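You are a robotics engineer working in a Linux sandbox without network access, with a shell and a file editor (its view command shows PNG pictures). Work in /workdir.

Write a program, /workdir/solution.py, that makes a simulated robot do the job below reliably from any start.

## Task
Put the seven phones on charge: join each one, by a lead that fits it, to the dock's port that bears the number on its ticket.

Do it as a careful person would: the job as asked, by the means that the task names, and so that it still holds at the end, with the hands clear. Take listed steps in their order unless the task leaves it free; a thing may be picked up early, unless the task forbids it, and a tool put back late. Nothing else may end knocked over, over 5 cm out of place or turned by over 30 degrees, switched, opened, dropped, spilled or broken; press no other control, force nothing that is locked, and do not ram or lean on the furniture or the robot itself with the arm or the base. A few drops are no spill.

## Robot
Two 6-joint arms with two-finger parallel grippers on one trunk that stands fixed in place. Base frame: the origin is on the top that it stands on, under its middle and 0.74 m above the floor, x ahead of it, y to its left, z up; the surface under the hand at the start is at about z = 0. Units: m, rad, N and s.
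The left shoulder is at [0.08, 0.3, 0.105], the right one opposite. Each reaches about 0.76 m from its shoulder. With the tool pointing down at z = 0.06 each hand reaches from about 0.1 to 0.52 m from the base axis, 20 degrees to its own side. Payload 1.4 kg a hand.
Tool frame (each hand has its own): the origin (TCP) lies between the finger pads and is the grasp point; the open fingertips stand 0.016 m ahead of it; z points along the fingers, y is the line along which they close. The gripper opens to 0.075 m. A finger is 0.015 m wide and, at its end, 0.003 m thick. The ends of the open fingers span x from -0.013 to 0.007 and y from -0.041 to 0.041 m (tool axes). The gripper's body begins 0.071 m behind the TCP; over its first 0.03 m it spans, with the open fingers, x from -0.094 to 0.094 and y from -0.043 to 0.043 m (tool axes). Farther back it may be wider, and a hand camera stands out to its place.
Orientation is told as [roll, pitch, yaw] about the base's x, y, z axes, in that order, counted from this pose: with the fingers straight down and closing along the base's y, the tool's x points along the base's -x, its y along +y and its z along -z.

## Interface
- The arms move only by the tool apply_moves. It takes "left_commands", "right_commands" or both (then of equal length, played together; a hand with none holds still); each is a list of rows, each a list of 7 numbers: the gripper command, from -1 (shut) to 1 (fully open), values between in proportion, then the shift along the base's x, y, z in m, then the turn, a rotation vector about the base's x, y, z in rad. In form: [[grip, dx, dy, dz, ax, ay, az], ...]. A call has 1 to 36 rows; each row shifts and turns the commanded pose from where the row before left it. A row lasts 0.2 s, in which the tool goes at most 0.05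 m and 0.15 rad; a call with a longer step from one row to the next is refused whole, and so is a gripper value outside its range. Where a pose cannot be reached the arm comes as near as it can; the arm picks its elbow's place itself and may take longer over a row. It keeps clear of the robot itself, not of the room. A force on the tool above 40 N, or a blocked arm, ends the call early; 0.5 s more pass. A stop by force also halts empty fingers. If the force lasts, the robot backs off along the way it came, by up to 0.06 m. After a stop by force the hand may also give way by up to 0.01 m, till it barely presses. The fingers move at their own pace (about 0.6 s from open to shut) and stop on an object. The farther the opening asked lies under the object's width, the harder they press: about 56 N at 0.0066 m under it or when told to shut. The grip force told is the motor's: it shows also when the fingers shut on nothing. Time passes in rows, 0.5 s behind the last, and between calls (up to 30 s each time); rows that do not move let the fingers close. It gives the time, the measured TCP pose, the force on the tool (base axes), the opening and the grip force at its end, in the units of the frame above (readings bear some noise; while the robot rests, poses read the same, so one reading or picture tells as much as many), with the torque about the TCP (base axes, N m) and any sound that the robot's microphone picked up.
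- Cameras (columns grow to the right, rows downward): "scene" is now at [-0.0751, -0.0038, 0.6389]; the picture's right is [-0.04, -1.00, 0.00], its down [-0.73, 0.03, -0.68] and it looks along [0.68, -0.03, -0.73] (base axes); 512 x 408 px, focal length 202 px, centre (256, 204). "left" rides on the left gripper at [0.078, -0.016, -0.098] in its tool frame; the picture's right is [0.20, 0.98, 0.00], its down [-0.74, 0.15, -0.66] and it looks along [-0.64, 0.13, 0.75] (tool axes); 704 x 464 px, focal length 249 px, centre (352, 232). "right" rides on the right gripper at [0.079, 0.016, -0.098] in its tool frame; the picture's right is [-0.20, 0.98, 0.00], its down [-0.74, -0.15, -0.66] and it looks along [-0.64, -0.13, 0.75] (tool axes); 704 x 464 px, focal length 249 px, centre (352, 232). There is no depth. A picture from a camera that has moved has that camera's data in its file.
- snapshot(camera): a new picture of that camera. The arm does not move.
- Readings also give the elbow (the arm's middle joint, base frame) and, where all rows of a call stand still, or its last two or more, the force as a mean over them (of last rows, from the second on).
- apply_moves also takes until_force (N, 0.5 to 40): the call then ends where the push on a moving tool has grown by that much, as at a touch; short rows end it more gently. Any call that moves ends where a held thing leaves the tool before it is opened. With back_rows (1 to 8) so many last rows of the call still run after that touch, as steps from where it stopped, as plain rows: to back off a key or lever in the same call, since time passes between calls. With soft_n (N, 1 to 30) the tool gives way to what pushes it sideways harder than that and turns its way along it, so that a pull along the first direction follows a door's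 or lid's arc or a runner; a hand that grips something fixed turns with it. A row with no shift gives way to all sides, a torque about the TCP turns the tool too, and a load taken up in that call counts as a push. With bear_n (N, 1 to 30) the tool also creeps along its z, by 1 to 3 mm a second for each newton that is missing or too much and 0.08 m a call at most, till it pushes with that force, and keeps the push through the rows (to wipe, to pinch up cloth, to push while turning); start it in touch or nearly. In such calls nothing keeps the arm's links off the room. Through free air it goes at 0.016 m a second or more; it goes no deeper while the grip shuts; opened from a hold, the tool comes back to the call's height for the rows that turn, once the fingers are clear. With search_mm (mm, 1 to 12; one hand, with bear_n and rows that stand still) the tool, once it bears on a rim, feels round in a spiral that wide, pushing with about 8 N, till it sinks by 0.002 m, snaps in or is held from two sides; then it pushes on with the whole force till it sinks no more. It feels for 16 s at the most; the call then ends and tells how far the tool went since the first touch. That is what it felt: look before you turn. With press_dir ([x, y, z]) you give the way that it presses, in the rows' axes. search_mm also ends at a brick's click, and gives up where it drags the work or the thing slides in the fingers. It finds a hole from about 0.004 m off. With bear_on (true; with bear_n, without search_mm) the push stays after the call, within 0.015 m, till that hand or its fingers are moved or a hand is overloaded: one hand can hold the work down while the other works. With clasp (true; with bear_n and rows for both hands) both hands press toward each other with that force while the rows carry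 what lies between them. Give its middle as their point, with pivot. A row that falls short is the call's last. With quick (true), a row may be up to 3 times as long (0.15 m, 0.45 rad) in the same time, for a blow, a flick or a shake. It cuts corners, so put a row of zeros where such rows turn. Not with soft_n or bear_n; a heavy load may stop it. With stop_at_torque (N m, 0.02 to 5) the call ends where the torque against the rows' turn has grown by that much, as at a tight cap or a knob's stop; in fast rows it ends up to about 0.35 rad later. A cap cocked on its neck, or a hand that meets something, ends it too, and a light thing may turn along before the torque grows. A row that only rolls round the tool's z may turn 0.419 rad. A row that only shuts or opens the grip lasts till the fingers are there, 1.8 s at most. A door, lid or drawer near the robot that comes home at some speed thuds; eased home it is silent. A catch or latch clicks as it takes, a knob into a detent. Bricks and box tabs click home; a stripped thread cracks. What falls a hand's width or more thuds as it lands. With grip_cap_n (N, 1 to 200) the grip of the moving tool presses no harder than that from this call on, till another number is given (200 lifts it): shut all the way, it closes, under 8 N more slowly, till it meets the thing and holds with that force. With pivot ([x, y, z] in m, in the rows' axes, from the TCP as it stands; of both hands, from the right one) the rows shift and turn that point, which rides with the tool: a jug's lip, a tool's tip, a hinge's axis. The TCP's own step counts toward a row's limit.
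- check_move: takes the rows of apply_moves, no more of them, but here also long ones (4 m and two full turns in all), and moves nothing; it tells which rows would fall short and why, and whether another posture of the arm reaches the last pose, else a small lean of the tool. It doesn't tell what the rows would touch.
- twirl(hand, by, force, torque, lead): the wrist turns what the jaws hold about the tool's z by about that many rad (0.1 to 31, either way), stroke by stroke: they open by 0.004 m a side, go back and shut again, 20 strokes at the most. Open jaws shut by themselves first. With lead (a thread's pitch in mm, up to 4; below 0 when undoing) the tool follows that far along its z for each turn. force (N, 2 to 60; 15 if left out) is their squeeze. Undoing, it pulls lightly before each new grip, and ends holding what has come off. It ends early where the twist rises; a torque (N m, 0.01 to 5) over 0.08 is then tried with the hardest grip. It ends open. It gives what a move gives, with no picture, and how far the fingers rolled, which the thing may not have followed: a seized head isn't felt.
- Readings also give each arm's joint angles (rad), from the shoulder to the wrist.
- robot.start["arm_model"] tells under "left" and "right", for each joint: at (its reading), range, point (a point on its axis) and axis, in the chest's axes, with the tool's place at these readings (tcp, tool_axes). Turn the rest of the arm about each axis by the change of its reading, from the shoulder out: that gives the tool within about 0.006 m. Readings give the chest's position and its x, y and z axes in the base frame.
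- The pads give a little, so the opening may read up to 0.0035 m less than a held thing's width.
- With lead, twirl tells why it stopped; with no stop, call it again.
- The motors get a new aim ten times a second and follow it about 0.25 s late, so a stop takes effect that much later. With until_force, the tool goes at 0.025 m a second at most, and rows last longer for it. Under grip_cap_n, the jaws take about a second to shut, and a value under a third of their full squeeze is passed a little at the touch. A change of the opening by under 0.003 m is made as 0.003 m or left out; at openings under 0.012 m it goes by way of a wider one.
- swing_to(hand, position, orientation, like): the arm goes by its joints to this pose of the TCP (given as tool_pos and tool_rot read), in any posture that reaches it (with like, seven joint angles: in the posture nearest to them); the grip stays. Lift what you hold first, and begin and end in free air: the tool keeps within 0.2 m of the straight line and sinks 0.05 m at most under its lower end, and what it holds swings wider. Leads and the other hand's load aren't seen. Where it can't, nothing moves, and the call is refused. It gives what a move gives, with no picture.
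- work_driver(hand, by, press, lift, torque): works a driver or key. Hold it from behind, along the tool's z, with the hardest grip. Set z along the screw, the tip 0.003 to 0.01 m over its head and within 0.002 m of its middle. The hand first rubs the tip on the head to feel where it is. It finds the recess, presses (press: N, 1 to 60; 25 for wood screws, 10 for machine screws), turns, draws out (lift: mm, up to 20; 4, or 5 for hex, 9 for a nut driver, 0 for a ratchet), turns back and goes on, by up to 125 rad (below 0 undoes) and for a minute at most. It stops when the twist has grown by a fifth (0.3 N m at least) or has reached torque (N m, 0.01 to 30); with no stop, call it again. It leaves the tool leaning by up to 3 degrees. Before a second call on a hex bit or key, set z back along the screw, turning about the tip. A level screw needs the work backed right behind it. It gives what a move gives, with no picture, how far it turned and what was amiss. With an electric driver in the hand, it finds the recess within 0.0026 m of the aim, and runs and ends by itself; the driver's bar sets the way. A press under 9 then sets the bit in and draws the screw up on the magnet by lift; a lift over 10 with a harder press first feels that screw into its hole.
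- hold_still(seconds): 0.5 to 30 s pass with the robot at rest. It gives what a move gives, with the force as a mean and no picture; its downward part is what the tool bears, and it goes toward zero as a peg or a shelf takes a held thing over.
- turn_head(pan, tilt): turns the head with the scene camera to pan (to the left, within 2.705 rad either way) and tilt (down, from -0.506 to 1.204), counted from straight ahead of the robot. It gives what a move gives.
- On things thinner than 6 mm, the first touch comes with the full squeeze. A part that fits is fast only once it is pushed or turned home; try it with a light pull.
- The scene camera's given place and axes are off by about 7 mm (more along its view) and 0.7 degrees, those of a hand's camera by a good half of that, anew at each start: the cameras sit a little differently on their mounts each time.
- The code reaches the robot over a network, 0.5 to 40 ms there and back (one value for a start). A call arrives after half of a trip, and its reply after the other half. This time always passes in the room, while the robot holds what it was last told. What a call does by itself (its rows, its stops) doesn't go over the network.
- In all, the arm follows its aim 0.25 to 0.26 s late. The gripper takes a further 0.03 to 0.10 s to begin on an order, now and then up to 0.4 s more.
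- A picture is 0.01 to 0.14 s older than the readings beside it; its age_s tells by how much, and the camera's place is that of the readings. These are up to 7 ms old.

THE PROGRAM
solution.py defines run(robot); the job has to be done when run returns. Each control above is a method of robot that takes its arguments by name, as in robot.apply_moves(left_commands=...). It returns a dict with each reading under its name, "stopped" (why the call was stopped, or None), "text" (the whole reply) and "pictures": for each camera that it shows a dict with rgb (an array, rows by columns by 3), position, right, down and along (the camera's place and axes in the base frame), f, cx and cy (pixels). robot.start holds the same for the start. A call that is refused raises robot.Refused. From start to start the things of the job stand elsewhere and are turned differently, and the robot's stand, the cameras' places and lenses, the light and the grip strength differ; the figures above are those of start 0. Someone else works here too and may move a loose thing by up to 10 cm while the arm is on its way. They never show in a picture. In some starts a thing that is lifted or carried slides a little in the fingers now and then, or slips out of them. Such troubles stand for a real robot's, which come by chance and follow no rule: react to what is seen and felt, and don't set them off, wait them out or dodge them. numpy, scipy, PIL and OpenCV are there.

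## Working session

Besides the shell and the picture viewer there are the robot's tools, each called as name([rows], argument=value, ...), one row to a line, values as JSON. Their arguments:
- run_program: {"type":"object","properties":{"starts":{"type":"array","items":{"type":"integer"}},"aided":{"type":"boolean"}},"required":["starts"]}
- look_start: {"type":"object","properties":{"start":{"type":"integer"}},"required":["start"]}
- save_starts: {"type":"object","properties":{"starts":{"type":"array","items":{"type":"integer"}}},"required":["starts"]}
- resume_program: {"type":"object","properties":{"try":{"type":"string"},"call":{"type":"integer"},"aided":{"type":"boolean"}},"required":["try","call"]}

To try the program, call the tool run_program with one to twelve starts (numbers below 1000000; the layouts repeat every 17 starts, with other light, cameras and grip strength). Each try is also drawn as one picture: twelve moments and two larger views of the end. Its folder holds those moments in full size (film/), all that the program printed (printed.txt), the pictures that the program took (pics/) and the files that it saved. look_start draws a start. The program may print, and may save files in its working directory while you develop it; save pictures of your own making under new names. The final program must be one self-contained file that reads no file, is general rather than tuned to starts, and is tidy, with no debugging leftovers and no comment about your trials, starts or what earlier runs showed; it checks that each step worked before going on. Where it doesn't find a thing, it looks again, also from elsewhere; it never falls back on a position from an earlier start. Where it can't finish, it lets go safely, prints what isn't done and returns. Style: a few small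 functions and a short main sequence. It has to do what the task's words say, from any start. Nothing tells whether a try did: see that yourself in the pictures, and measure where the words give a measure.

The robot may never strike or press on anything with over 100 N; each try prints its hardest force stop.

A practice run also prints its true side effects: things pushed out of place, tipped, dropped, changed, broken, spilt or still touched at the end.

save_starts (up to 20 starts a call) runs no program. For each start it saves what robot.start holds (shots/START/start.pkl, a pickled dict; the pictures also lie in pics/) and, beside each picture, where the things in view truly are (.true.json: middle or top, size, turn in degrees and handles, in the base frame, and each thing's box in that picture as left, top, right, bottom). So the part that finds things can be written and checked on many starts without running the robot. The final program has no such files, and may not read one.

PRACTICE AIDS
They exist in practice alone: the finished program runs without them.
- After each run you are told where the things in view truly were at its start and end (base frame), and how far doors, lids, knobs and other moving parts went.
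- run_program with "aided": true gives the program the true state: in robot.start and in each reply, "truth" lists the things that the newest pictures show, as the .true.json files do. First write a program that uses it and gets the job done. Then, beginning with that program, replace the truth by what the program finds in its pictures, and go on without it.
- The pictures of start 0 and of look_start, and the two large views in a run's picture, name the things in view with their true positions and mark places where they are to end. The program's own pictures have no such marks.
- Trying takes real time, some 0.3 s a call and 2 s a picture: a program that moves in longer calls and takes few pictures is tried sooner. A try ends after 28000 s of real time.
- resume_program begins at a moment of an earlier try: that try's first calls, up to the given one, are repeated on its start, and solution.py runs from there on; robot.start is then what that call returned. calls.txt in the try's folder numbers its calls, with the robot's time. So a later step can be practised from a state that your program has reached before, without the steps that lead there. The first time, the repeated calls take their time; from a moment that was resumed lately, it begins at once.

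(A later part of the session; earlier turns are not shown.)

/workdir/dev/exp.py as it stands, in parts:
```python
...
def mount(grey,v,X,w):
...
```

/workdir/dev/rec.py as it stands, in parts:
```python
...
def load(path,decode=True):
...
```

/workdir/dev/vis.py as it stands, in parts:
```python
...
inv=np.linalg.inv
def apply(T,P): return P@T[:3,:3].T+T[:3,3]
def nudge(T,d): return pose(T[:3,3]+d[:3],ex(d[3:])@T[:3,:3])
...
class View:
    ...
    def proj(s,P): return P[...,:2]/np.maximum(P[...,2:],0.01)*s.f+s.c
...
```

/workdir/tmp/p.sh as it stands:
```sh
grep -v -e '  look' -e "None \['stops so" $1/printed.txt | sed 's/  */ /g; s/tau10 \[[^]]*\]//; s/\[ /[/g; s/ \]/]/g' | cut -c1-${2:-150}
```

run_program(starts=[0,9,12,13], aided=true)

```text
start 0: the program ran to its end; ended at 86 s after 108 calls; force stops 0; side effects: none; picture: runs/010_start0/film.png
truly, at the start (base frame, m): white dock lead middle [0.201, 0.233, 0.002]; white wide plug middle [0.306, 0.244, 0.004], turned -95.0 degrees; white slim plug middle [0.303, 0.205, 0.004], turned -95.0 degrees; red dock lead middle [0.295, 0.15, 0.002]; red wide plug middle [0.392, 0.191, 0.004], turned -75.0 degrees; red slim plug middle [0.402, 0.152, 0.004], turned -78.0 degrees; grey dock lead middle [0.301, 0.078, 0.002]; grey wide plug middle [0.402, 0.095, 0.004], turned -88.0 degrees; grey round plug middle [0.409, 0.058, 0.005], turned -96.0 degrees; blue dock lead middle [0.285, -0.004, 0.003]; blue wide plug middle [0.389, 0.017, 0.004], turned -90.0 degrees; blue slim plug middle [0.39, -0.023, 0.004], turned -90.0 degrees; black dock lead middle [0.235, -0.04, 0.002]; black wide plug middle [0.336, -0.009, 0.004], turned -84.0 degrees; yellow dock lead middle [0.279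, -0.236, 0.003]; yellow wide plug middle [0.359, -0.172, 0.004], turned -71.0 degrees
truly, at the end (base frame, m): white dock lead middle [0.314, 0.309, 0.008]; white wide plug middle [0.444, 0.299, 0.023], turned -91.0 degrees; white slim plug middle [0.311, 0.189, 0.004], turned -161.0 degrees; red dock lead middle [0.412, 0.234, 0.004]; red wide plug middle [0.444, 0.21, 0.02], turned -89.0 degrees; red slim plug middle [0.45, 0.113, 0.004], turned -166.0 degrees; grey dock lead middle [0.33, 0.114, 0.007]; grey wide plug middle [0.449, 0.122, 0.022], turned -90.0 degrees; blue dock lead middle [0.285, -0.004, 0.003]; blue wide plug middle [0.389, 0.017, 0.004], turned -90.0 degrees; blue slim plug middle [0.39, -0.023, 0.004], turned -90.0 degrees; black dock lead middle [0.235, -0.04, 0.002]; black wide plug middle [0.336, -0.009, 0.004], turned -84.0 degrees; yellow dock lead middle [0.279, -0.236, 0.003]; yellow wide plug middle [0.359, -0.172, 0.004], turned -71.0 degrees; yellow round plug middle [0.389, -0.213, 0.005], turned -66.0 degrees

start 9: the program ran to its end; ended at 102 s after 118 calls; force stops 6, the hardest at 53 N; side effects: none; picture: runs/010_start9/film.png
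truly, at the start (base frame, m): white dock lead middle [0.246, 0.172, 0.002]; white wide plug middle [0.349, 0.201, 0.004], turned -86.0 degrees; white slim plug middle [0.352, 0.161, 0.004], turned -86.0 degrees; red dock lead middle [0.254, 0.093, 0.002]; red wide plug middle [0.359, 0.078, 0.004], turned -109.0 degrees; red slim plug middle [0.346, 0.039, 0.004], turned -110.0 degrees; grey dock lead middle [0.32, 0.095, 0.003]; grey wide plug middle [0.426, 0.092, 0.004], turned -104.0 degrees; grey round plug middle [0.419, 0.052, 0.005], turned -101.0 degrees; blue dock lead middle [0.255, -0.084, 0.002]; blue wide plug middle [0.36, -0.096, 0.004], turned -108.0 degrees; blue slim plug middle [0.349, -0.134, 0.004], turned -108.0 degrees; black dock lead middle [0.324, -0.244, 0.003]; black wide plug middle [0.411, -0.189, 0.004], turned -72.0 degrees; black slim plug middle [0.431, -0.225, 0.004], turned -73.0 degrees; yellow dock lead middle [0.233, -0.206, 0.002]
truly, at the end (base frame, m): white dock lead middle [0.32, 0.207, 0.002]; white wide plug middle [0.436, 0.196, 0.004], turned -106.0 degrees; white slim plug middle [0.389, 0.126, 0.004], turned -123.0 degrees; red dock lead middle [0.252, 0.092, 0.002]; red wide plug middle [0.35, 0.065, 0.004], turned -121.0 degrees; red slim plug middle [0.345, 0.039, 0.004], turned -111.0 degrees; grey dock lead middle [0.365, 0.066, 0.003]; grey wide plug middle [0.447, 0.079, 0.008], turned -19.0 degrees; grey round plug middle [0.442, 0.0, 0.005], turned -115.0 degrees; blue dock lead middle [0.255, -0.084, 0.002]; blue wide plug middle [0.36, -0.096, 0.004], turned -108.0 degrees; blue slim plug middle [0.349, -0.134, 0.004], turned -108.0 degrees; black dock lead middle [0.324, -0.244, 0.003]; black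 wide plug middle [0.411, -0.189, 0.004], turned -72.0 degrees; black slim plug middle [0.431, -0.225, 0.004], turned -73.0 degrees; yellow dock lead middle [0.233, -0.206, 0.002]

start 12: the program ran to its end; ended at 102 s after 118 calls; force stops 2, the hardest at 44 N; side effects: none; picture: runs/010_start12/film.png
truly, at the start (base frame, m): white dock lead middle [0.178, 0.137, 0.002]; white wide plug middle [0.282, 0.159, 0.004], turned -89.0 degrees; white slim plug middle [0.283, 0.119, 0.004], turned -89.0 degrees; red dock lead middle [0.322, 0.258, 0.002]; red wide plug middle [0.42, 0.22, 0.004], turned -123.0 degrees; red slim plug middle [0.399, 0.185, 0.004], turned -123.0 degrees; grey dock lead middle [0.251, 0.019, 0.002]; grey wide plug middle [0.356, 0.032, 0.004], turned -94.0 degrees; blue dock lead middle [0.32, 0.012, 0.006]; blue wide plug middle [0.424, 0.019, 0.004], turned -97.0 degrees; blue slim plug middle [0.42, -0.021, 0.004], turned -97.0 degrees; black dock lead middle [0.257, -0.057, 0.002]; black wide plug middle [0.363, -0.058, 0.004], turned -102.0 degrees; black slim plug middle [0.356, -0.098, 0.004], turned -102.0 degrees; yellow dock lead middle [0.283, -0.228, 0.002]; yellow wide plug middle [0.382, -0.189, 0.004], turned -80.0 degrees
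truly, at the end (base frame, m): white dock lead middle [0.316, 0.165, 0.002]; white wide plug middle [0.432, 0.12, 0.004], turned -119.0 degrees; white slim plug middle [0.321, 0.051, 0.004], turned -157.0 degrees; red dock lead middle [0.323, 0.273, 0.002]; red wide plug middle [0.44, 0.298, 0.004], turned -91.0 degrees; red slim plug middle [0.399, 0.186, 0.004], turned -122.0 degrees; grey dock lead middle [0.251, 0.019, 0.002]; grey wide plug middle [0.356, 0.032, 0.004], turned -94.0 degrees; grey round plug middle [0.355, -0.008, 0.005], turned -94.0 degrees; blue dock lead middle [0.32, 0.011, 0.006]; blue wide plug middle [0.424, 0.015, 0.004], turned -96.0 degrees; blue slim plug middle [0.42, -0.021, 0.004], turned -97.0 degrees; black dock lead middle [0.257, -0.057, 0.002]; black wide plug middle [0.363, -0.058, 0.004], turned -102.0 degrees; black slim plug middle [0.356, -0.098, 0.004], turned -102.0 degrees; yellow dock lead middle [0.283, -0.228, 0.002]

start 13: the program ran to its end; ended at 106 s after 120 calls; force stops 4, the hardest at 45 N; side effects: none; picture: runs/010_start13/film.png
truly, at the start (base frame, m): white dock lead middle [0.257, 0.336, 0.003]; white wide plug middle [0.354, 0.379, 0.004], turned -81.0 degrees; white slim plug middle [0.363, 0.339, 0.004], turned -78.0 degrees; red dock lead middle [0.241, 0.313, 0.004]; red wide plug middle [0.346, 0.294, 0.004], turned -112.0 degrees; red slim plug middle [0.33, 0.256, 0.004], turned -108.0 degrees; grey dock lead middle [0.325, 0.189, 0.002]; grey wide plug middle [0.415, 0.244, 0.004], turned -69.0 degrees; grey round plug middle [0.431, 0.208, 0.005], turned -69.0 degrees; blue dock lead middle [0.263, 0.044, 0.003]; blue wide plug middle [0.358, 0.095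, 0.004], turned -73.0 degrees; blue slim plug middle [0.365, 0.059, 0.004], turned -72.0 degrees; black dock lead middle [0.267, 0.016, 0.005]; black wide plug middle [0.372, 0.008, 0.004], turned -105.0 degrees; black slim plug middle [0.363, -0.03, 0.004], turned -101.0 degrees; yellow dock lead middle [0.295, -0.123, 0.002]
truly, at the end (base frame, m): white dock lead middle [0.32, 0.382, 0.003]; white wide plug middle [0.429, 0.393, 0.004], turned -96.0 degrees; white slim plug middle [0.408, 0.313, 0.004], turned -119.0 degrees; red dock lead middle [0.315, 0.331, 0.004]; red wide plug middle [0.439, 0.303, 0.006], turned -106.0 degrees; red slim plug middle [0.345, 0.234, 0.004], turned -132.0 degrees; grey dock lead middle [0.325, 0.189, 0.002]; grey wide plug middle [0.415, 0.244, 0.004], turned -69.0 degrees; grey round plug middle [0.431, 0.208, 0.005], turned -69.0 degrees; blue dock lead middle [0.263, 0.044, 0.003]; blue wide plug middle [0.358, 0.095, 0.004], turned -73.0 degrees; blue slim plug middle [0.365, 0.059, 0.004], turned -72.0 degrees; black dock lead middle [0.267, 0.016, 0.005]; black wide plug middle [0.372, 0.008, 0.004], turned -105.0 degrees; black slim plug middle [0.363, -0.03, 0.004], turned -101.0 degrees; yellow dock lead middle [0.295, -0.123, 0.002]
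```

```bash
cd /workdir && d=$(ls runs | tail -1 | cut -c1-3); for s in 0 9 12 13; do echo START $s; sh tmp/p.sh runs/${d}_start$s | grep -e === -e '^inhand' -e ' down' -e touch -e '!!' -e '^ [0-9]* plug' -e '\[5, 0' -e '\[14, 0' | sed 's/dq \[[^]]*\]//' ; done
```

```text
START 0
===== red wide plug 0 0
10 down tip [-79.1 197.9 2.5] rot [4.8 -41.4 13.2] F [-4.3 0.2 8.6]   w 0.0343 0.4
inhand [17.2 0.4 -30.5 0. 41. -0.1]
 touch plug [-0.7 -1.4 -1.2 -0. -0. -0.1] true [-2.7 -1. -0.8 -0. 1. 1.]
26 [5, 0, 0] at [5.4 -0.6 0.8 0.2 -0.5 0.] F [-5.9 0.9 -0.2]
29 [14, 0, 0] at [9.8 0.4 2.3 -0.1 -0.9 0.1] F [-13.3 -0.1 0.]
 !! 30 stopped in row 3 (left hand): the arm was blocked; the commanded pose is now the measured one ['stopped in row 3 (left hand): the arm was block
 16 plug [4.5 -0.6 0. 0. 0.4 -0.2] true [2.3 -0.1 1. 0. 2. 0.]
===== grey wide plug 1.5 0
45 down tip [-66.3 107.2 3.5] rot [0.3 -42.6 1.1] F [0.1 -0.9 -0.9]   w 0.0338 0.0
inhand [14.1 -3.7 -27.8 0.3 42.2 0.]
 touch plug [-2.6 -0.5 -3.5 0.1 0.8 -0.2] true [-2.7 0. -3.8 -0. 1. 1.]
61 [5, 0, 0] at [4.2 0.4 0.2 0.2 -0.1 -0.3] F [-7.1 1.5 1.5]
64 [14, 0, 0] at [9. 2.1 1.4 0.6 -0.3 0.] F [-15.1 1.6 0.3]
 !! 65 None ['heard: snap']
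 16 plug [9.3 -0.7 -0.2 0.9 -0.4 -0.1] true [9.3 0. 0.4 0. -1. 1.]
===== white wide plug 0 2.5
80 down tip [-157.9 254.2 7.6] rot [0.7 -43.6 2.] F [-7.2 1.3 7.1]   w 0.0338 0.1
inhand [6. -2.3 -25.8 -0.6 43.7 -1.4]
 touch plug [-4.3 -0.6 0.1 0.1 1.3 -0.1] true [-0.7 0. 3.9 -0. 3. 1.]
96 [5, 0, 0] at [-2.2 0.2 0.2 0.4 1.4 -0.3] F [-8.1 -0.5 1.4]
 !! 99 stopped in row 3 (left hand): the arm was blocked; the commanded pose is now the measured one ['stopped in row 3 (left hand): the arm was block
99 [14, 0, 0] at [-0.4 0.7 -3.1 0.6 2.1 -0.] F [2.6 -0.6 -3.9]
 14 plug [-0.9 -0.8 -2.5 0.7 2.4 -0.2] true [3.3 0. 0.7 -0. 4. 1.]
START 9
===== white wide plug 0 0
10 down tip [-119. 309.2 3.4] rot [1.2 -45.1 2.] F [-6.1 -2. 10.]   w 0.0333 0.0
inhand [13.9 2.8 -30.6 -0.2 45.9 0.2]
 touch plug [-1.6 -0.4 -0.9 -0.1 0.1 -0.7] true [-4.7 -0. 1.3 0. 0. -1.]
26 [5, 0, 0] at [3.8 -0. 4.2 -0.1 -0.7 -0.3] F [-6.7 0.7 0.8]
29 [14, 0, 0] at [5.6 -0. 5.4 -0.3 -0.6 -0.3] F [-15.5 0. 2.3]
 !! 34 stopped in row 3 (left hand): the arm was blocked; the commanded pose is now the measured one ['stopped in row 3 (left hand): the arm was block
 24 plug [-9.5 1.4 -6.1 0.5 3.9 -0.9] true [-10.7 1. -3.1 0. 3. -1.]
===== grey wide plug 0 1.5
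49 down tip [-26.3 203.6 12.2] rot [-6.7 -48.8 -12.7] F [-0.5 -0.7 1.9]   w 0.0338 0.0
inhand [-3.5 -2.5 -24.4 0.2 48.2 -1.1]
 touch plug [0.9 -3.9 3.1 -0.3 -0.4 -0.5] true [-14.9 -19.8 -17.7 0. 0. -14.]
65 [5, 0, 0] at [9.6 -2.2 8.2 -0.5 -1.8 -0.] F [-8.9 1.6 1.4]
68 [14, 0, 0] at [11.5 -1.1 9.4 -0.1 -1.7 0.1] F [-24.1 5.3 2.2]
 !! 73 stopped in row 3 (left hand): the force on the tool passed its limit at 40 N (the readings are from after the stop); the commanded pose is now 
 24 plug [1.8 1.5 3.7 1.3 1.1 -0.7] true [-14.9 -19.8 -17.7 0. 0. -14.]
 !! 82 stopped in row 2 (left hand): the force on the tool passed its limit at 43 N (the readings are from after the stop); the commanded pose is now 
===== red wide plug -2.5 0
 !! 84 stopped in row 3 (left hand): the force on the tool passed its limit at 53 N (the readings are from after the stop); the commanded pose is now 
88 down tip [-76.4 195.2 2.2] rot [-6.7 -48.6 -15.5] F [-3.6 2. 7.2]   w 0.0338 0.0
inhand [-6. -14.4 -7.5 -2.2 48.9 -3.]
 !! 93 stopped in row 3 (left hand): the force on the tool passed its limit at 40 N (the readings are from after the stop); the commanded pose is now 
 !! 95 stopped in row 3 (left hand): the force on the tool passed its limit at 40 N (the readings are from after the stop); the commanded pose is now 
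 touch plug [-16.8 7.9 -11.6 3.4 3.8 -0.4] true [-91.8 39. -17.7 0. 0. -31.]
104 [5, 0, 0] at [-15.4 9.2 -10.9 3.8 4.2 -0.5] F [-23.4 9.1 -2.]
107 [14, 0, 0] at [-13.6 9.8 -10.1 4.1 3.7 -0.] F [-31.4 7.9 1.6]
 !! 109 stopped in row 3 (left hand): the force on the tool passed its limit at 41 N (the readings are from after the stop); the commanded pose is now
 18 plug [-25. 16.1 -15.9 5.8 6.2 -0.4] true [-91.8 39. -17.7 0. 0. -31.]
START 12
===== red wide plug 0 0
10 down tip [-52.8 240.9 3.] rot [-10.6 -37. -31.5] F [-1.2 1.9 3.7]   w 0.0337 0.1
inhand [21.2 0.1 -30.7 0.4 38. 0.]
 touch plug [-1.4 2.5 -0.1 0.5 0.3 0.6] true [-0.7 1. 0.4 0. -1. 0.]
26 [5, 0, 0] at [0.1 2. 1.4 0.4 0.3 0.6] F [-7.9 -0.1 0.8]
29 [14, 0, 0] at [2.4 2.1 2.9 0.2 0.6 0.6] F [-18.6 -0.9 2.5]
 !! 31 stopped in row 3 (left hand): the arm was blocked; the commanded pose is now the measured one ['stopped in row 3 (left hand): the arm was block
 18 plug [-18.9 2.4 -9.5 0.2 5.4 0.7] true [-15.7 1. -8.3 0. 4. 0.]
===== white wide plug 0 -1.5
46 down tip [-170.1 171.4 12.8] rot [-2.1 -42. -5.1] F [-1.2 -0.5 1.3]   w 0.0337 0.1
inhand [1.4 -2.6 -22.8 0.3 44.8 0.1]
 touch plug [-1.5 -0.2 -2.3 0.6 0.3 -0.3] true [-5.7 -0.9 -0.6 0. -1. 1.]
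62 [5, 0, 0] at [-0.3 0.7 -1.8 1. 0.5 -0.1] F [-13.7 3.2 3.]
65 [14, 0, 0] at [1.3 1.9 -0.8 1.5 0.5 0.4] F [-24.8 3.8 5.3]
 !! 69 stopped in row 3 (left hand): the force on the tool passed its limit at 40 N (the readings are from after the stop); the commanded pose is now 
 22 plug [-16.9 8.7 -11.9 4.2 4.9 0.1] true [-19.7 7.3 -9.3 -0.1 4. 2.]
===== blue wide plug 3.5 0
84 down tip [-32.9 25.4 11.] rot [-4. -42.8 -5.5] F [-0.1 -0.9 1.2]   w 0.0337 0.1
inhand [-4.8 1.6 -25.6 1.2 44.1 -1.8]
 touch plug [-2. 3.8 1.2 -0. 0.1 -0.4] true [-16.7 -20.8 -17.7 0. 0. -6.]
100 [5, 0, 0] at [7.3 3.4 6.7 -0. -1.1 0.2] F [-6.3 2. 0.1]
103 [14, 0, 0] at [9.1 5.2 7.4 0.8 -0.9 0.2] F [-21.1 4.9 2.8]
 26 plug [9.7 5.3 5.4 2.3 3.2 -0.8] true [-16.7 -20.8 -17.7 0. 0. -6.]
 !! 118 stopped in row 3 (left hand): the force on the tool passed its limit at 44 N (the readings are from after the stop); the commanded pose is now
START 13
===== white wide plug 0 0
10 down tip [-103.3 289. 4.6] rot [2.7 -49.5 5.4] F [-2.7 -1.9 7.2]   w 0.0338 0.0
inhand [10.1 2.2 -27.3 -0.6 50.5 -0.1]
 touch plug [-0.3 -0.9 -1.1 -0.1 -1.3 0.2] true [-7.7 -1.1 0.4 0. -1. 0.]
26 [5, 0, 0] at [7.3 -1.5 6.4 0.1 -3.4 -0.3] F [-5.9 -1. -0.2]
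29 [14, 0, 0] at [9.4 -2.3 7.3 -0.3 -3.1 -0.3] F [-18.9 -1.1 3.2]
 26 plug [6.5 -1.1 4.9 -0.3 -3. 0.] true [0.3 -1.1 6.6 0. -2. 0.]
===== red wide plug -1 1
 !! 50 stopped in row 1 (left hand): the force on the tool passed its limit at 40 N (the readings are from after the stop); the commanded pose is now 
50 down tip [-107.1 205.7 5.4] rot [-19.2 -46.1 -42.5] F [0.4 0.1 1.2]   w 0.0338 0.1
inhand [12.5 -1.2 -28.3 -0.4 49.4 -0.7]
 touch plug [-1.2 -1.3 -1.2 -0. 0.2 -0.2] true [-7.7 -1.1 -0.7 0. 0. 0.]
66 [5, 0, 0] at [7.6 -1. 4.3 0.1 -1.5 -0.2] F [-7. -1. 0.8]
69 [14, 0, 0] at [9.3 -1.4 5. -0.1 -1.1 -0.4] F [-15.6 0.4 2.1]
 !! 71 stopped in row 3 (left hand): the arm was blocked; the commanded pose is now the measured one ['stopped in row 3 (left hand): the arm was block
 18 plug [-5.1 -1.2 -7.5 -0.4 3.2 -0.3] true [-10.7 -1.1 -6. 0. 2. 0.]
===== blue wide plug 0 -2.5
86 down tip [-97.7 4. 12.3] rot [7.2 -52. 14.2] F [0.4 -0.2 1.]   w 0.0338 0.2
inhand [-2.2 0.8 -24.4 0.3 51.7 -0.]
 touch plug [-1. -1.1 -2.6 -0.1 0.1 -0.1] true [-83. -36.8 -17.7 0. 0. 17.]
102 [5, 0, 0] at [11.3 -0.6 7.2 -0.4 -2. 0.7] F [-4.2 1.1 -4.2]
105 [14, 0, 0] at [12.8 0.4 7.8 -0.1 -2.1 0.9] F [-21.5 3.5 5.1]
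 !! 111 stopped in row 2 (left hand): the force on the tool passed its limit at 40 N (the readings are from after the stop); the commanded pose is now
 26 plug [1.9 6. 0.5 1.4 0.9 0.9] true [-83. -36.8 -17.7 0. 0. 17.]
 !! 118 stopped in row 3 (left hand): the force on the tool passed its limit at 40 N (the readings are from after the stop); the commanded pose is now
 !! 120 stopped in row 3 (left hand): the force on the tool passed its limit at 45 N (the readings are from after the stop); the commanded pose is now
```

```bash
cd /workdir && cat > tmp/fr2.py <<'E'
import sys; sys.path.insert(0,'dev')
from exp import *; from rec import load
d=sys.argv[1]; L=load(d+'/log.pkl',False); S=L[0][2]; h='left'
K=Kin(S,h); cmd=K.T0.copy(); q=qc0=K.at.copy()
for i,(n,k,r) in enumerate(L):
    if n!='apply_moves': continue
    for row in k.get(h+'_commands'): cmd=nudge(cmd,np.array(row[1:]))
    T=rpy(r[h+'_tool_pos'],r[h+'_tool_rot']); q1=K.ik(T,q)[0]; qc=K.ik(cmd,q1)[0]
    if int(sys.argv[2])<=i<=int(sys.argv[3]): print(i,'dcmd',(qc-qc0)*1000,'dq',(q1-q)*1000,'err',(qc-q1)*1000,'enc',(np.array(r['left_joint angles'])[J]-q1)*1000)
    q,qc0=q1,qc
E
python3 tmp/fr2.py runs/010_start0 13 24| sed 's/  */ /g'; sed -n '14,32p' runs/010_start0/printed.txt | sed 's/  */ /g' | cut -c1-100;  python3 tmp/fr2.py runs/010_start12 13 24| sed 's/  */ /g';  sed -n '14,32p' runs/010_start12/printed.txt | sed 's/  */ /g' | cut -c1-100; python3 tmp/fr2.py runs/005_start0 26 45| sed 's/  */ /g; s/enc.*//'
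```

```text
13 dcmd [-191. -19.9 -61.4 -37.8 -260.7 -371.6] dq [-194.3 0.1 -47.6 -60.5 -269.9 -370.1] err [ -2.8 -3.1 -11.3 11.6 -3.6 -9.2] enc [ 1.7 0.3 -0.7 0.4 0.2 0.7]
15 dcmd [-19.9 24.2 -40.4 14.3 -9.9 -20.1] dq [-22.6 19.5 -48.2 25.2 -12.8 -27.2] err [-0.1 1.5 -3.4 0.6 -0.8 -2.1] enc [-0.7 -0.2 -1.5 1.1 -1. -0.1]
17 dcmd [ 5.9 4.5 18.2 -36.1 4.8 12.5] dq [ 1.4 5.5 11.7 -34.7 -0.2 7. ] err [ 4.4 0.5 3.1 -0.8 4.2 3.4] enc [ 1.9 -0.7 0.9 -0.2 1.1 1.8]
19 dcmd [ 7.6 -8.3 -0.6 18.4 12.4 0.5] dq [ 3.5 -4.4 1.2 18.3 4.7 -0.5] err [ 8.6 -3.4 1.3 -0.7 11.9 4.5] enc [ 1.5 -1.3 1.7 -1.4 1.4 0.4]
21 dcmd [ 4.3 3.7 -7. -17.6 0.9 3.3] dq [10.2 -1. -2.7 -9. 8.9 0.6] err [ 2.8 1.3 -3. -9.3 3.9 7.1] enc [ 0.3 -0.3 1.3 -0.5 -0.5 1.7]
23 dcmd [-15.4 25.1 -13.4 -2.9 -19.2 -11.7] dq [-12.6 18.7 -7.6 -6.9 -12.9 -1.4] err [-0. 7.7 -8.8 -5.3 -2.4 -3.2] enc [ 0.9 -0. 1.9 -0.6 0.5 1.1]
 front plug [-15.3 -2.5 -5. -0.1 0.5 0.1] true [-16.7 -2. -3.8 -0. 1. 1. ]
15 at [-4.4 1.2 1.4 0.3 0.5 -0.3] F [-1. -0.4 -0.2]
 look 16 224 383 surprise [-0.8 -1.3 -0.9] [ 0. 0.4 -0. ]
 servo plug [-4.9 1.3 1.9 0.3 0.7 -0.2] true [-6.7 2. 3.2 -0. 1. 1. ]
17 at [-1.7 -0.4 0.4 -0.3 -0.3 0.1] F [0.5 0.3 0.2]
 look 18 220 379 surprise [-0.3 -0.3 -1. ] [ 0. 0.4 -0. ]
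 servo plug [-1.6 0.1 0.3 -0.2 -0.3 0.1] true [-3.7 1. 1.3 0. 0. 1. ]
19 at [-5.3 1.4 -1.2 0.2 0.5 0. ] F [ 1.7 0.3 -0.2]
 look 20 223 380 surprise [ 0.1 0.5 -1.3] [0. 0.4 0. ]
 servo plug [-5.5 2.1 -1.3 0.2 0.4 0.1] true [-7.7 2. -0.8 -0. 1. 1. ]
21 at [-2.5 -0.9 1.5 0.3 -0.3 -0.1] F [-0.2 1. 0.3]
 look 22 219 384 surprise [-0.2 0.5 -1.1] [0. 0.5 0.1]
 servo plug [-3.3 -0.9 1.7 0.3 -0.2 -0. ] true [-5.7 0. 2.3 0. 0. 1. ]
23 at [ 0.2 0.7 -1.8 -0.1 0.2 0.2] F [-1.4 0.6 0.6]
 look 24 223 380 surprise [-0.8 -1.5 -0.6] [ 0.1 0.4 -0.1]
 touch plug [-0.7 -1.4 -1.2 -0. -0. -0.1] true [-2.7 -1. -0.8 -0. 1. 1. ]
25 [2, 0, 0] at [ 3.2 -1.3 0.4 0.1 -0.2 -0.2] F [-2.9 1.1 -1. ]
26 [5, 0, 0] at [ 5.4 -0.6 0.8 0.2 -0.5 0. ] F [-5.9 0.9 -0.2]
27 [8, 0, 0] at [ 8. 0.3 1.2 0.1 -0.6 -0. ] F [-8.4 -0.4 -1.7]
13 dcmd [-97.6 -86.4 0.1 31.1 279.9 378.1] dq [-93. -83.2 16.2 20.5 280.4 377.8] err [-4.6 3.6 -6.7 -5.2 1.6 -0.2] enc [-0.5 0.2 -1.1 0.2 -0.2 -1. ]
15 dcmd [ -9.1 34.4 -16.5 -60.9 11.1 -7.4] dq [-13.5 28.1 -14.5 -53.8 3.5 -5.2] err [ -0.2 9.9 -8.7 -12.3 9.1 -2.4] enc [ 0. 0.1 -0.6 0. 1.4 0.3]
17 dcmd [ 6.1 12.2 -21.7 47.8 5.8 1.2] dq [ 6.6 14.7 -20.3 28.5 14.4 3.2] err [ -0.7 7.5 -10.1 7.1 0.6 -4.3] enc [-0.6 -0.6 0.7 -0.4 -1.1 -0.9]
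19 dcmd [ 1.8 -11.2 -2.9 12.6 -15.4 -3.3] dq [ -2. -1.5 -11.6 23.3 -14.2 -5.6] err [ 3.1 -2.2 -1.5 -3.6 -0.7 -2. ] enc [-0.6 0.9 0.3 -0.7 -0.9 -0.3]
21 dcmd [ -1.8 -23.6 47.9 -57.5 12.8 13.9] dq [ 0.7 -21. 43.3 -57.3 2.9 7.3] err [ 0.5 -4.8 3.1 -3.8 9.2 4.6] enc [-1.3 -0.1 -0. 0.6 0.2 -0.6]
23 dcmd [ -5. 40. -53.4 51.9 4.5 -6.7] dq [ -3.1 27.5 -40.8 46.1 12.6 -2.8] err [-1.4 7.7 -9.5 2. 1.1 0.8] enc [-0.3 0.5 -0.2 1.5 -0.4 0.2]
 front plug [-15.3 -5.2 -0.9 -0.5 1.9 -0.8] true [-14.7 -6.1 -0.7 0. 0. -1. ]
15 at [-0.4 0.3 2. -0.2 -0.4 -0.2] F [-3.3 -0.6 -0.6]
 look 16 169 283 surprise [-0.4 -2.5 0.7] [-0.4 -0.2 -0.2]
 servo plug [-1.1 0.1 2. -0.2 -1.6 -0. ] true [-0.7 -1.1 2.7 -0. -3. -1. ]
17 at [-1.6 -0.1 -0. 0.3 -0.3 0.2] F [-0.2 0.3 -0.3]
 look 18 170 281 surprise [-0.3 -0.5 0.3] [-0.4 -0.3 0. ]
 servo plug [-1.4 2.3 -0.2 0.3 -0.4 0.4] true [-0.7 1. 0.6 0. -2. 0. ]
19 at [-2.5 0.2 1. -0.1 0.2 -0.2] F [ 4.4 -0.5 -1.2]
 look 20 185 283 surprise [ 1.1 -1.6 0.6] [-0.3 1.1 -0.2]
 servo plug [-1.5 -0.9 0.6 -0. 1.5 -0.4] true [-1.7 -2.1 1.4 -0. -1. -1. ]
21 at [-1.9 -1. 0.7 -0.1 -0.4 -0.1] F [ 0.7 -0.1 0.3]
 look 22 172 283 surprise [ 0. -2.2 0.4] [-0.4 -0.1 -0.3]
 servo plug [-3. -1.2 1. -0.3 -1.6 -0.1] true [-2.7 -2.1 1.7 -0. -3. -1. ]
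23 at [-1.1 2.1 -0.6 0.4 0.2 0.3] F [-0.5 -0.9 0.8]
 look 24 175 279 surprise [-0.1 -2.2 0.8] [-0.3 -0. -0.1]
 touch plug [-1.4 2.5 -0.1 0.5 0.3 0.6] true [-0.7 1. 0.4 0. -1. 0. ]
25 [2, 0, 0] at [-0.5 2.2 0.7 0.3 0.1 0.5] F [-4.1 -0.1 0.1]
26 [5, 0, 0] at [0.1 2. 1.4 0.4 0.3 0.6] F [-7.9 -0.1 0.8]
27 [8, 0, 0] at [1. 2. 1.8 0.4 0.6 0.6] F [-10.6 0. 1.8]
26 dcmd [-2.2 -0.7 0.8 -0.2 -1.1 -1.8] dq [-0.3 -0.1 0.1 -0. -0.2 -0.3] err [ 0. 7. -1. -9.9 -2.9 1.6] 
27 dcmd [-2.2 -0.7 0.8 -0.2 -1.1 -1.8] dq [-2.4 0.1 -0.2 -1.9 0.2 -0.6] err [ 0.3 6.2 -0.1 -8.3 -4.2 0.4] 
28 dcmd [-2.2 -0.7 0.7 -0.2 -1.1 -1.8] dq [-2.8 -0.8 1. -0.3 -1.5 -2.4] err [ 0.9 6.4 -0.3 -8.2 -3.9 1. ] 
29 dcmd [-2.2 -0.6 0.7 -0.2 -1.1 -1.8] dq [-1.7 0.1 -0.5 0.3 -0.9 -1.5] err [ 0.5 5.7 1. -8.7 -4.1 0.6] 
31 dcmd [ 2.2 0.6 -0.7 0.2 1.1 1.8] dq [ 0.2 0.9 0.3 -1.2 0.1 0.2] err [ 2.4 5.4 -0. -7.3 -3.1 2.2] 
32 dcmd [ 2.2 0.7 -0.7 0.2 1.1 1.8] dq [ 2.2 3. 0.4 -5.4 0.5 -0.1] err [ 2.4 3. -1.2 -1.7 -2.5 4.2] 
33 dcmd [ 2.2 0.7 -0.8 0.2 1.1 1.8] dq [-1. -0.3 0.5 -0.7 -2.5 -0.9] err [ 5.6 4. -2.5 -0.8 1.2 6.9] 
34 dcmd [ 2.2 0.7 -0.8 0.2 1.1 1.8] dq [ 4.1 0.6 1.4 -1.4 3.1 1.8] err [ 3.6 4.1 -4.6 0.9 -0.8 6.9] 
36 dcmd [ 2.2 0.7 -0.8 0.2 1.1 1.8] dq [-1.1 -0.7 0.4 -2.1 -2.1 -1.2] err [ 6.9 5.5 -5.8 3.3 2.5 10. ] 
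37 dcmd [ 2.1 0.7 -0.8 0.2 1.1 1.8] dq [ 4.7 0.3 -2.5 2.6 2.5 4. ] err [ 4.3 5.9 -4. 1. 1.1 7.8] 
38 dcmd [ 2.1 0.7 -0.8 0.3 1.1 1.8] dq [ 3. 2.1 -1.3 -0.8 -0.4 0.8] err [ 3.5 4.5 -3.5 2.1 2.7 8.8] 
39 dcmd [ 2.1 0.7 -0.8 0.3 1.1 1.8] dq [ 1.1 0.9 -1.5 0.6 0.6 0.9] err [ 4.6 4.2 -2.8 1.7 3.3 9.7] 
41 dcmd [-2.1 -0.7 0.8 -0.3 -1.1 -1.8] dq [-0.3 -0.3 -0.1 0.5 0.9 1.5] err [ 2.7 3.9 -1.9 0.9 1.3 6.4] 
42 dcmd [-2.1 -0.7 0.8 -0.3 -1.1 -1.8] dq [-2.3 0. -0. -0.2 -1.2 -2. ] err [ 2.9 3.1 -1.1 0.8 1.3 6.6] 
43 dcmd [-2.1 -0.7 0.8 -0.2 -1.1 -1.8] dq [-1.4 -1.2 1.3 -0.1 0.3 0.6] err [ 2.1 3.7 -1.7 0.7 -0.1 4.2] 
44 dcmd [-2.2 -0.7 0.8 -0.2 -1.1 -1.8] dq [-1. 0.1 -0.1 -0.1 -0.5 -0.9] err [ 0.9 3. -0.8 0.5 -0.7 3.2] 
```

```bash
cd /workdir && cat > tmp/fing.py <<'E'
import sys; sys.path.insert(0,'dev')
from exp import *; from rec import load
FINGER=np.array([(x,y,z) for z,x0,x1,t in((16,-8,4,3),(-4,-26,7,9),(-42,-58,8,33),(-66,-63,8,33)) for x in (x0,x1) for y in (0,t)])*1e-3
ims=[]
for s in (0,13):
  L=load(f'runs/004_start{s}/log.pkl')
  for h in ('left','right'):
    K=Kin(L[0][2],h); X0=inv(K.T0)@View(L[0][2]['pictures'][h]).read; vs=[]
    for n,k,r in L[1:]:
        if n=='apply_moves': w=r[h+'_grip_width']
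        if h in r['pictures']: vs.append((View(r['pictures'][h]),w))
    X=mount(np.max([v.grey for v,w in vs[:3]],0),vs[0][0],X0,0.075); print((X-X0)[:3,3]*1000,[round(w*1000) for v,w in vs])
    v,w=vs[1 if s==0 else 6]; im=v.rgb.astype('u1')[...,::-1].copy()
    for sg in (1,-1):
        for k in range(3):
            uv=v.proj(apply(inv(X),(FINGER[4*k:4*k+8]+[0,w/2,0])*[1,sg,1])); cv2.polylines(im,[cv2.convexHull(uv.astype('i'))],True,(0,255,0))
    ims.append(im[:340])
cv2.imwrite('tmp/a.png',np.vstack([np.hstack(ims[:2]),np.hstack(ims[2:])]))
E
python3 tmp/fing.py; python3 -c "
import pickle,numpy as np
np.set_printoptions(suppress=True,precision=2,linewidth=200)
E=pickle.load(open('tmp/cal6.pkl','rb'))[1]; E[:,2]+=.002; E[:,:3]*=88/90; E[:,2]+=.0002; P=E[:,:3]*1000
print(P[[0,6,12,15,18,28,38,46,54]]-[0,308,0]); o=57*8; print(P[o+np.array([0,5,10,13,16,24,32,40])]-[0,264,0]); o+=96; print(P[o:o+14].mean(0),P[o],P[o+14]); print(P[-1])"
```

```text
[-7.  -3.1  5. ] [75, 75, 75, 75, 30, 15, 0, 30, 30, 30, 0]
[ 2.4  0.8 -0.2] [75, 75, 75, 75, 30, 15, 0, 30, 30, 30, 0]
[-3.4 -1.6  3.4] [75, 75, 75, 75, 30, 15, 0, 30, 30, 30, 0]
[-6.7  0.7  7.4] [75, 75, 75, 75, 30, 15, 0, 30, 30, 30, 0]
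[[ -0.4   -4.86  18.79]
 [ -0.4   -4.86  24.64]
 [ -0.4   -6.81  20.41]
 [ -0.4    6.81  20.41]
 [  0.   -12.23   3.51]
 [  0.   -12.23  43.23]
 [  0.   -16.42   7.71]
 [  0.    32.09   7.71]
 [  0.98  -3.91  58.6 ]]
[[-13.01  -2.95  62.92]
 [-13.01  -2.95  65.84]
 [-13.01  -4.47  63.93]
 [-13.01   4.47  63.93]
 [  9.04 -13.57  68.55]
 [ 46.01 -13.57  68.55]
 [ 13.92 -18.44  68.55]
 [ 13.92  18.44  68.55]]
[-12.96  88.    66.35] [-12.96  90.85  66.35] [ 9.04 74.43 72.6 ]
[169.13 318.63  74.13]
```

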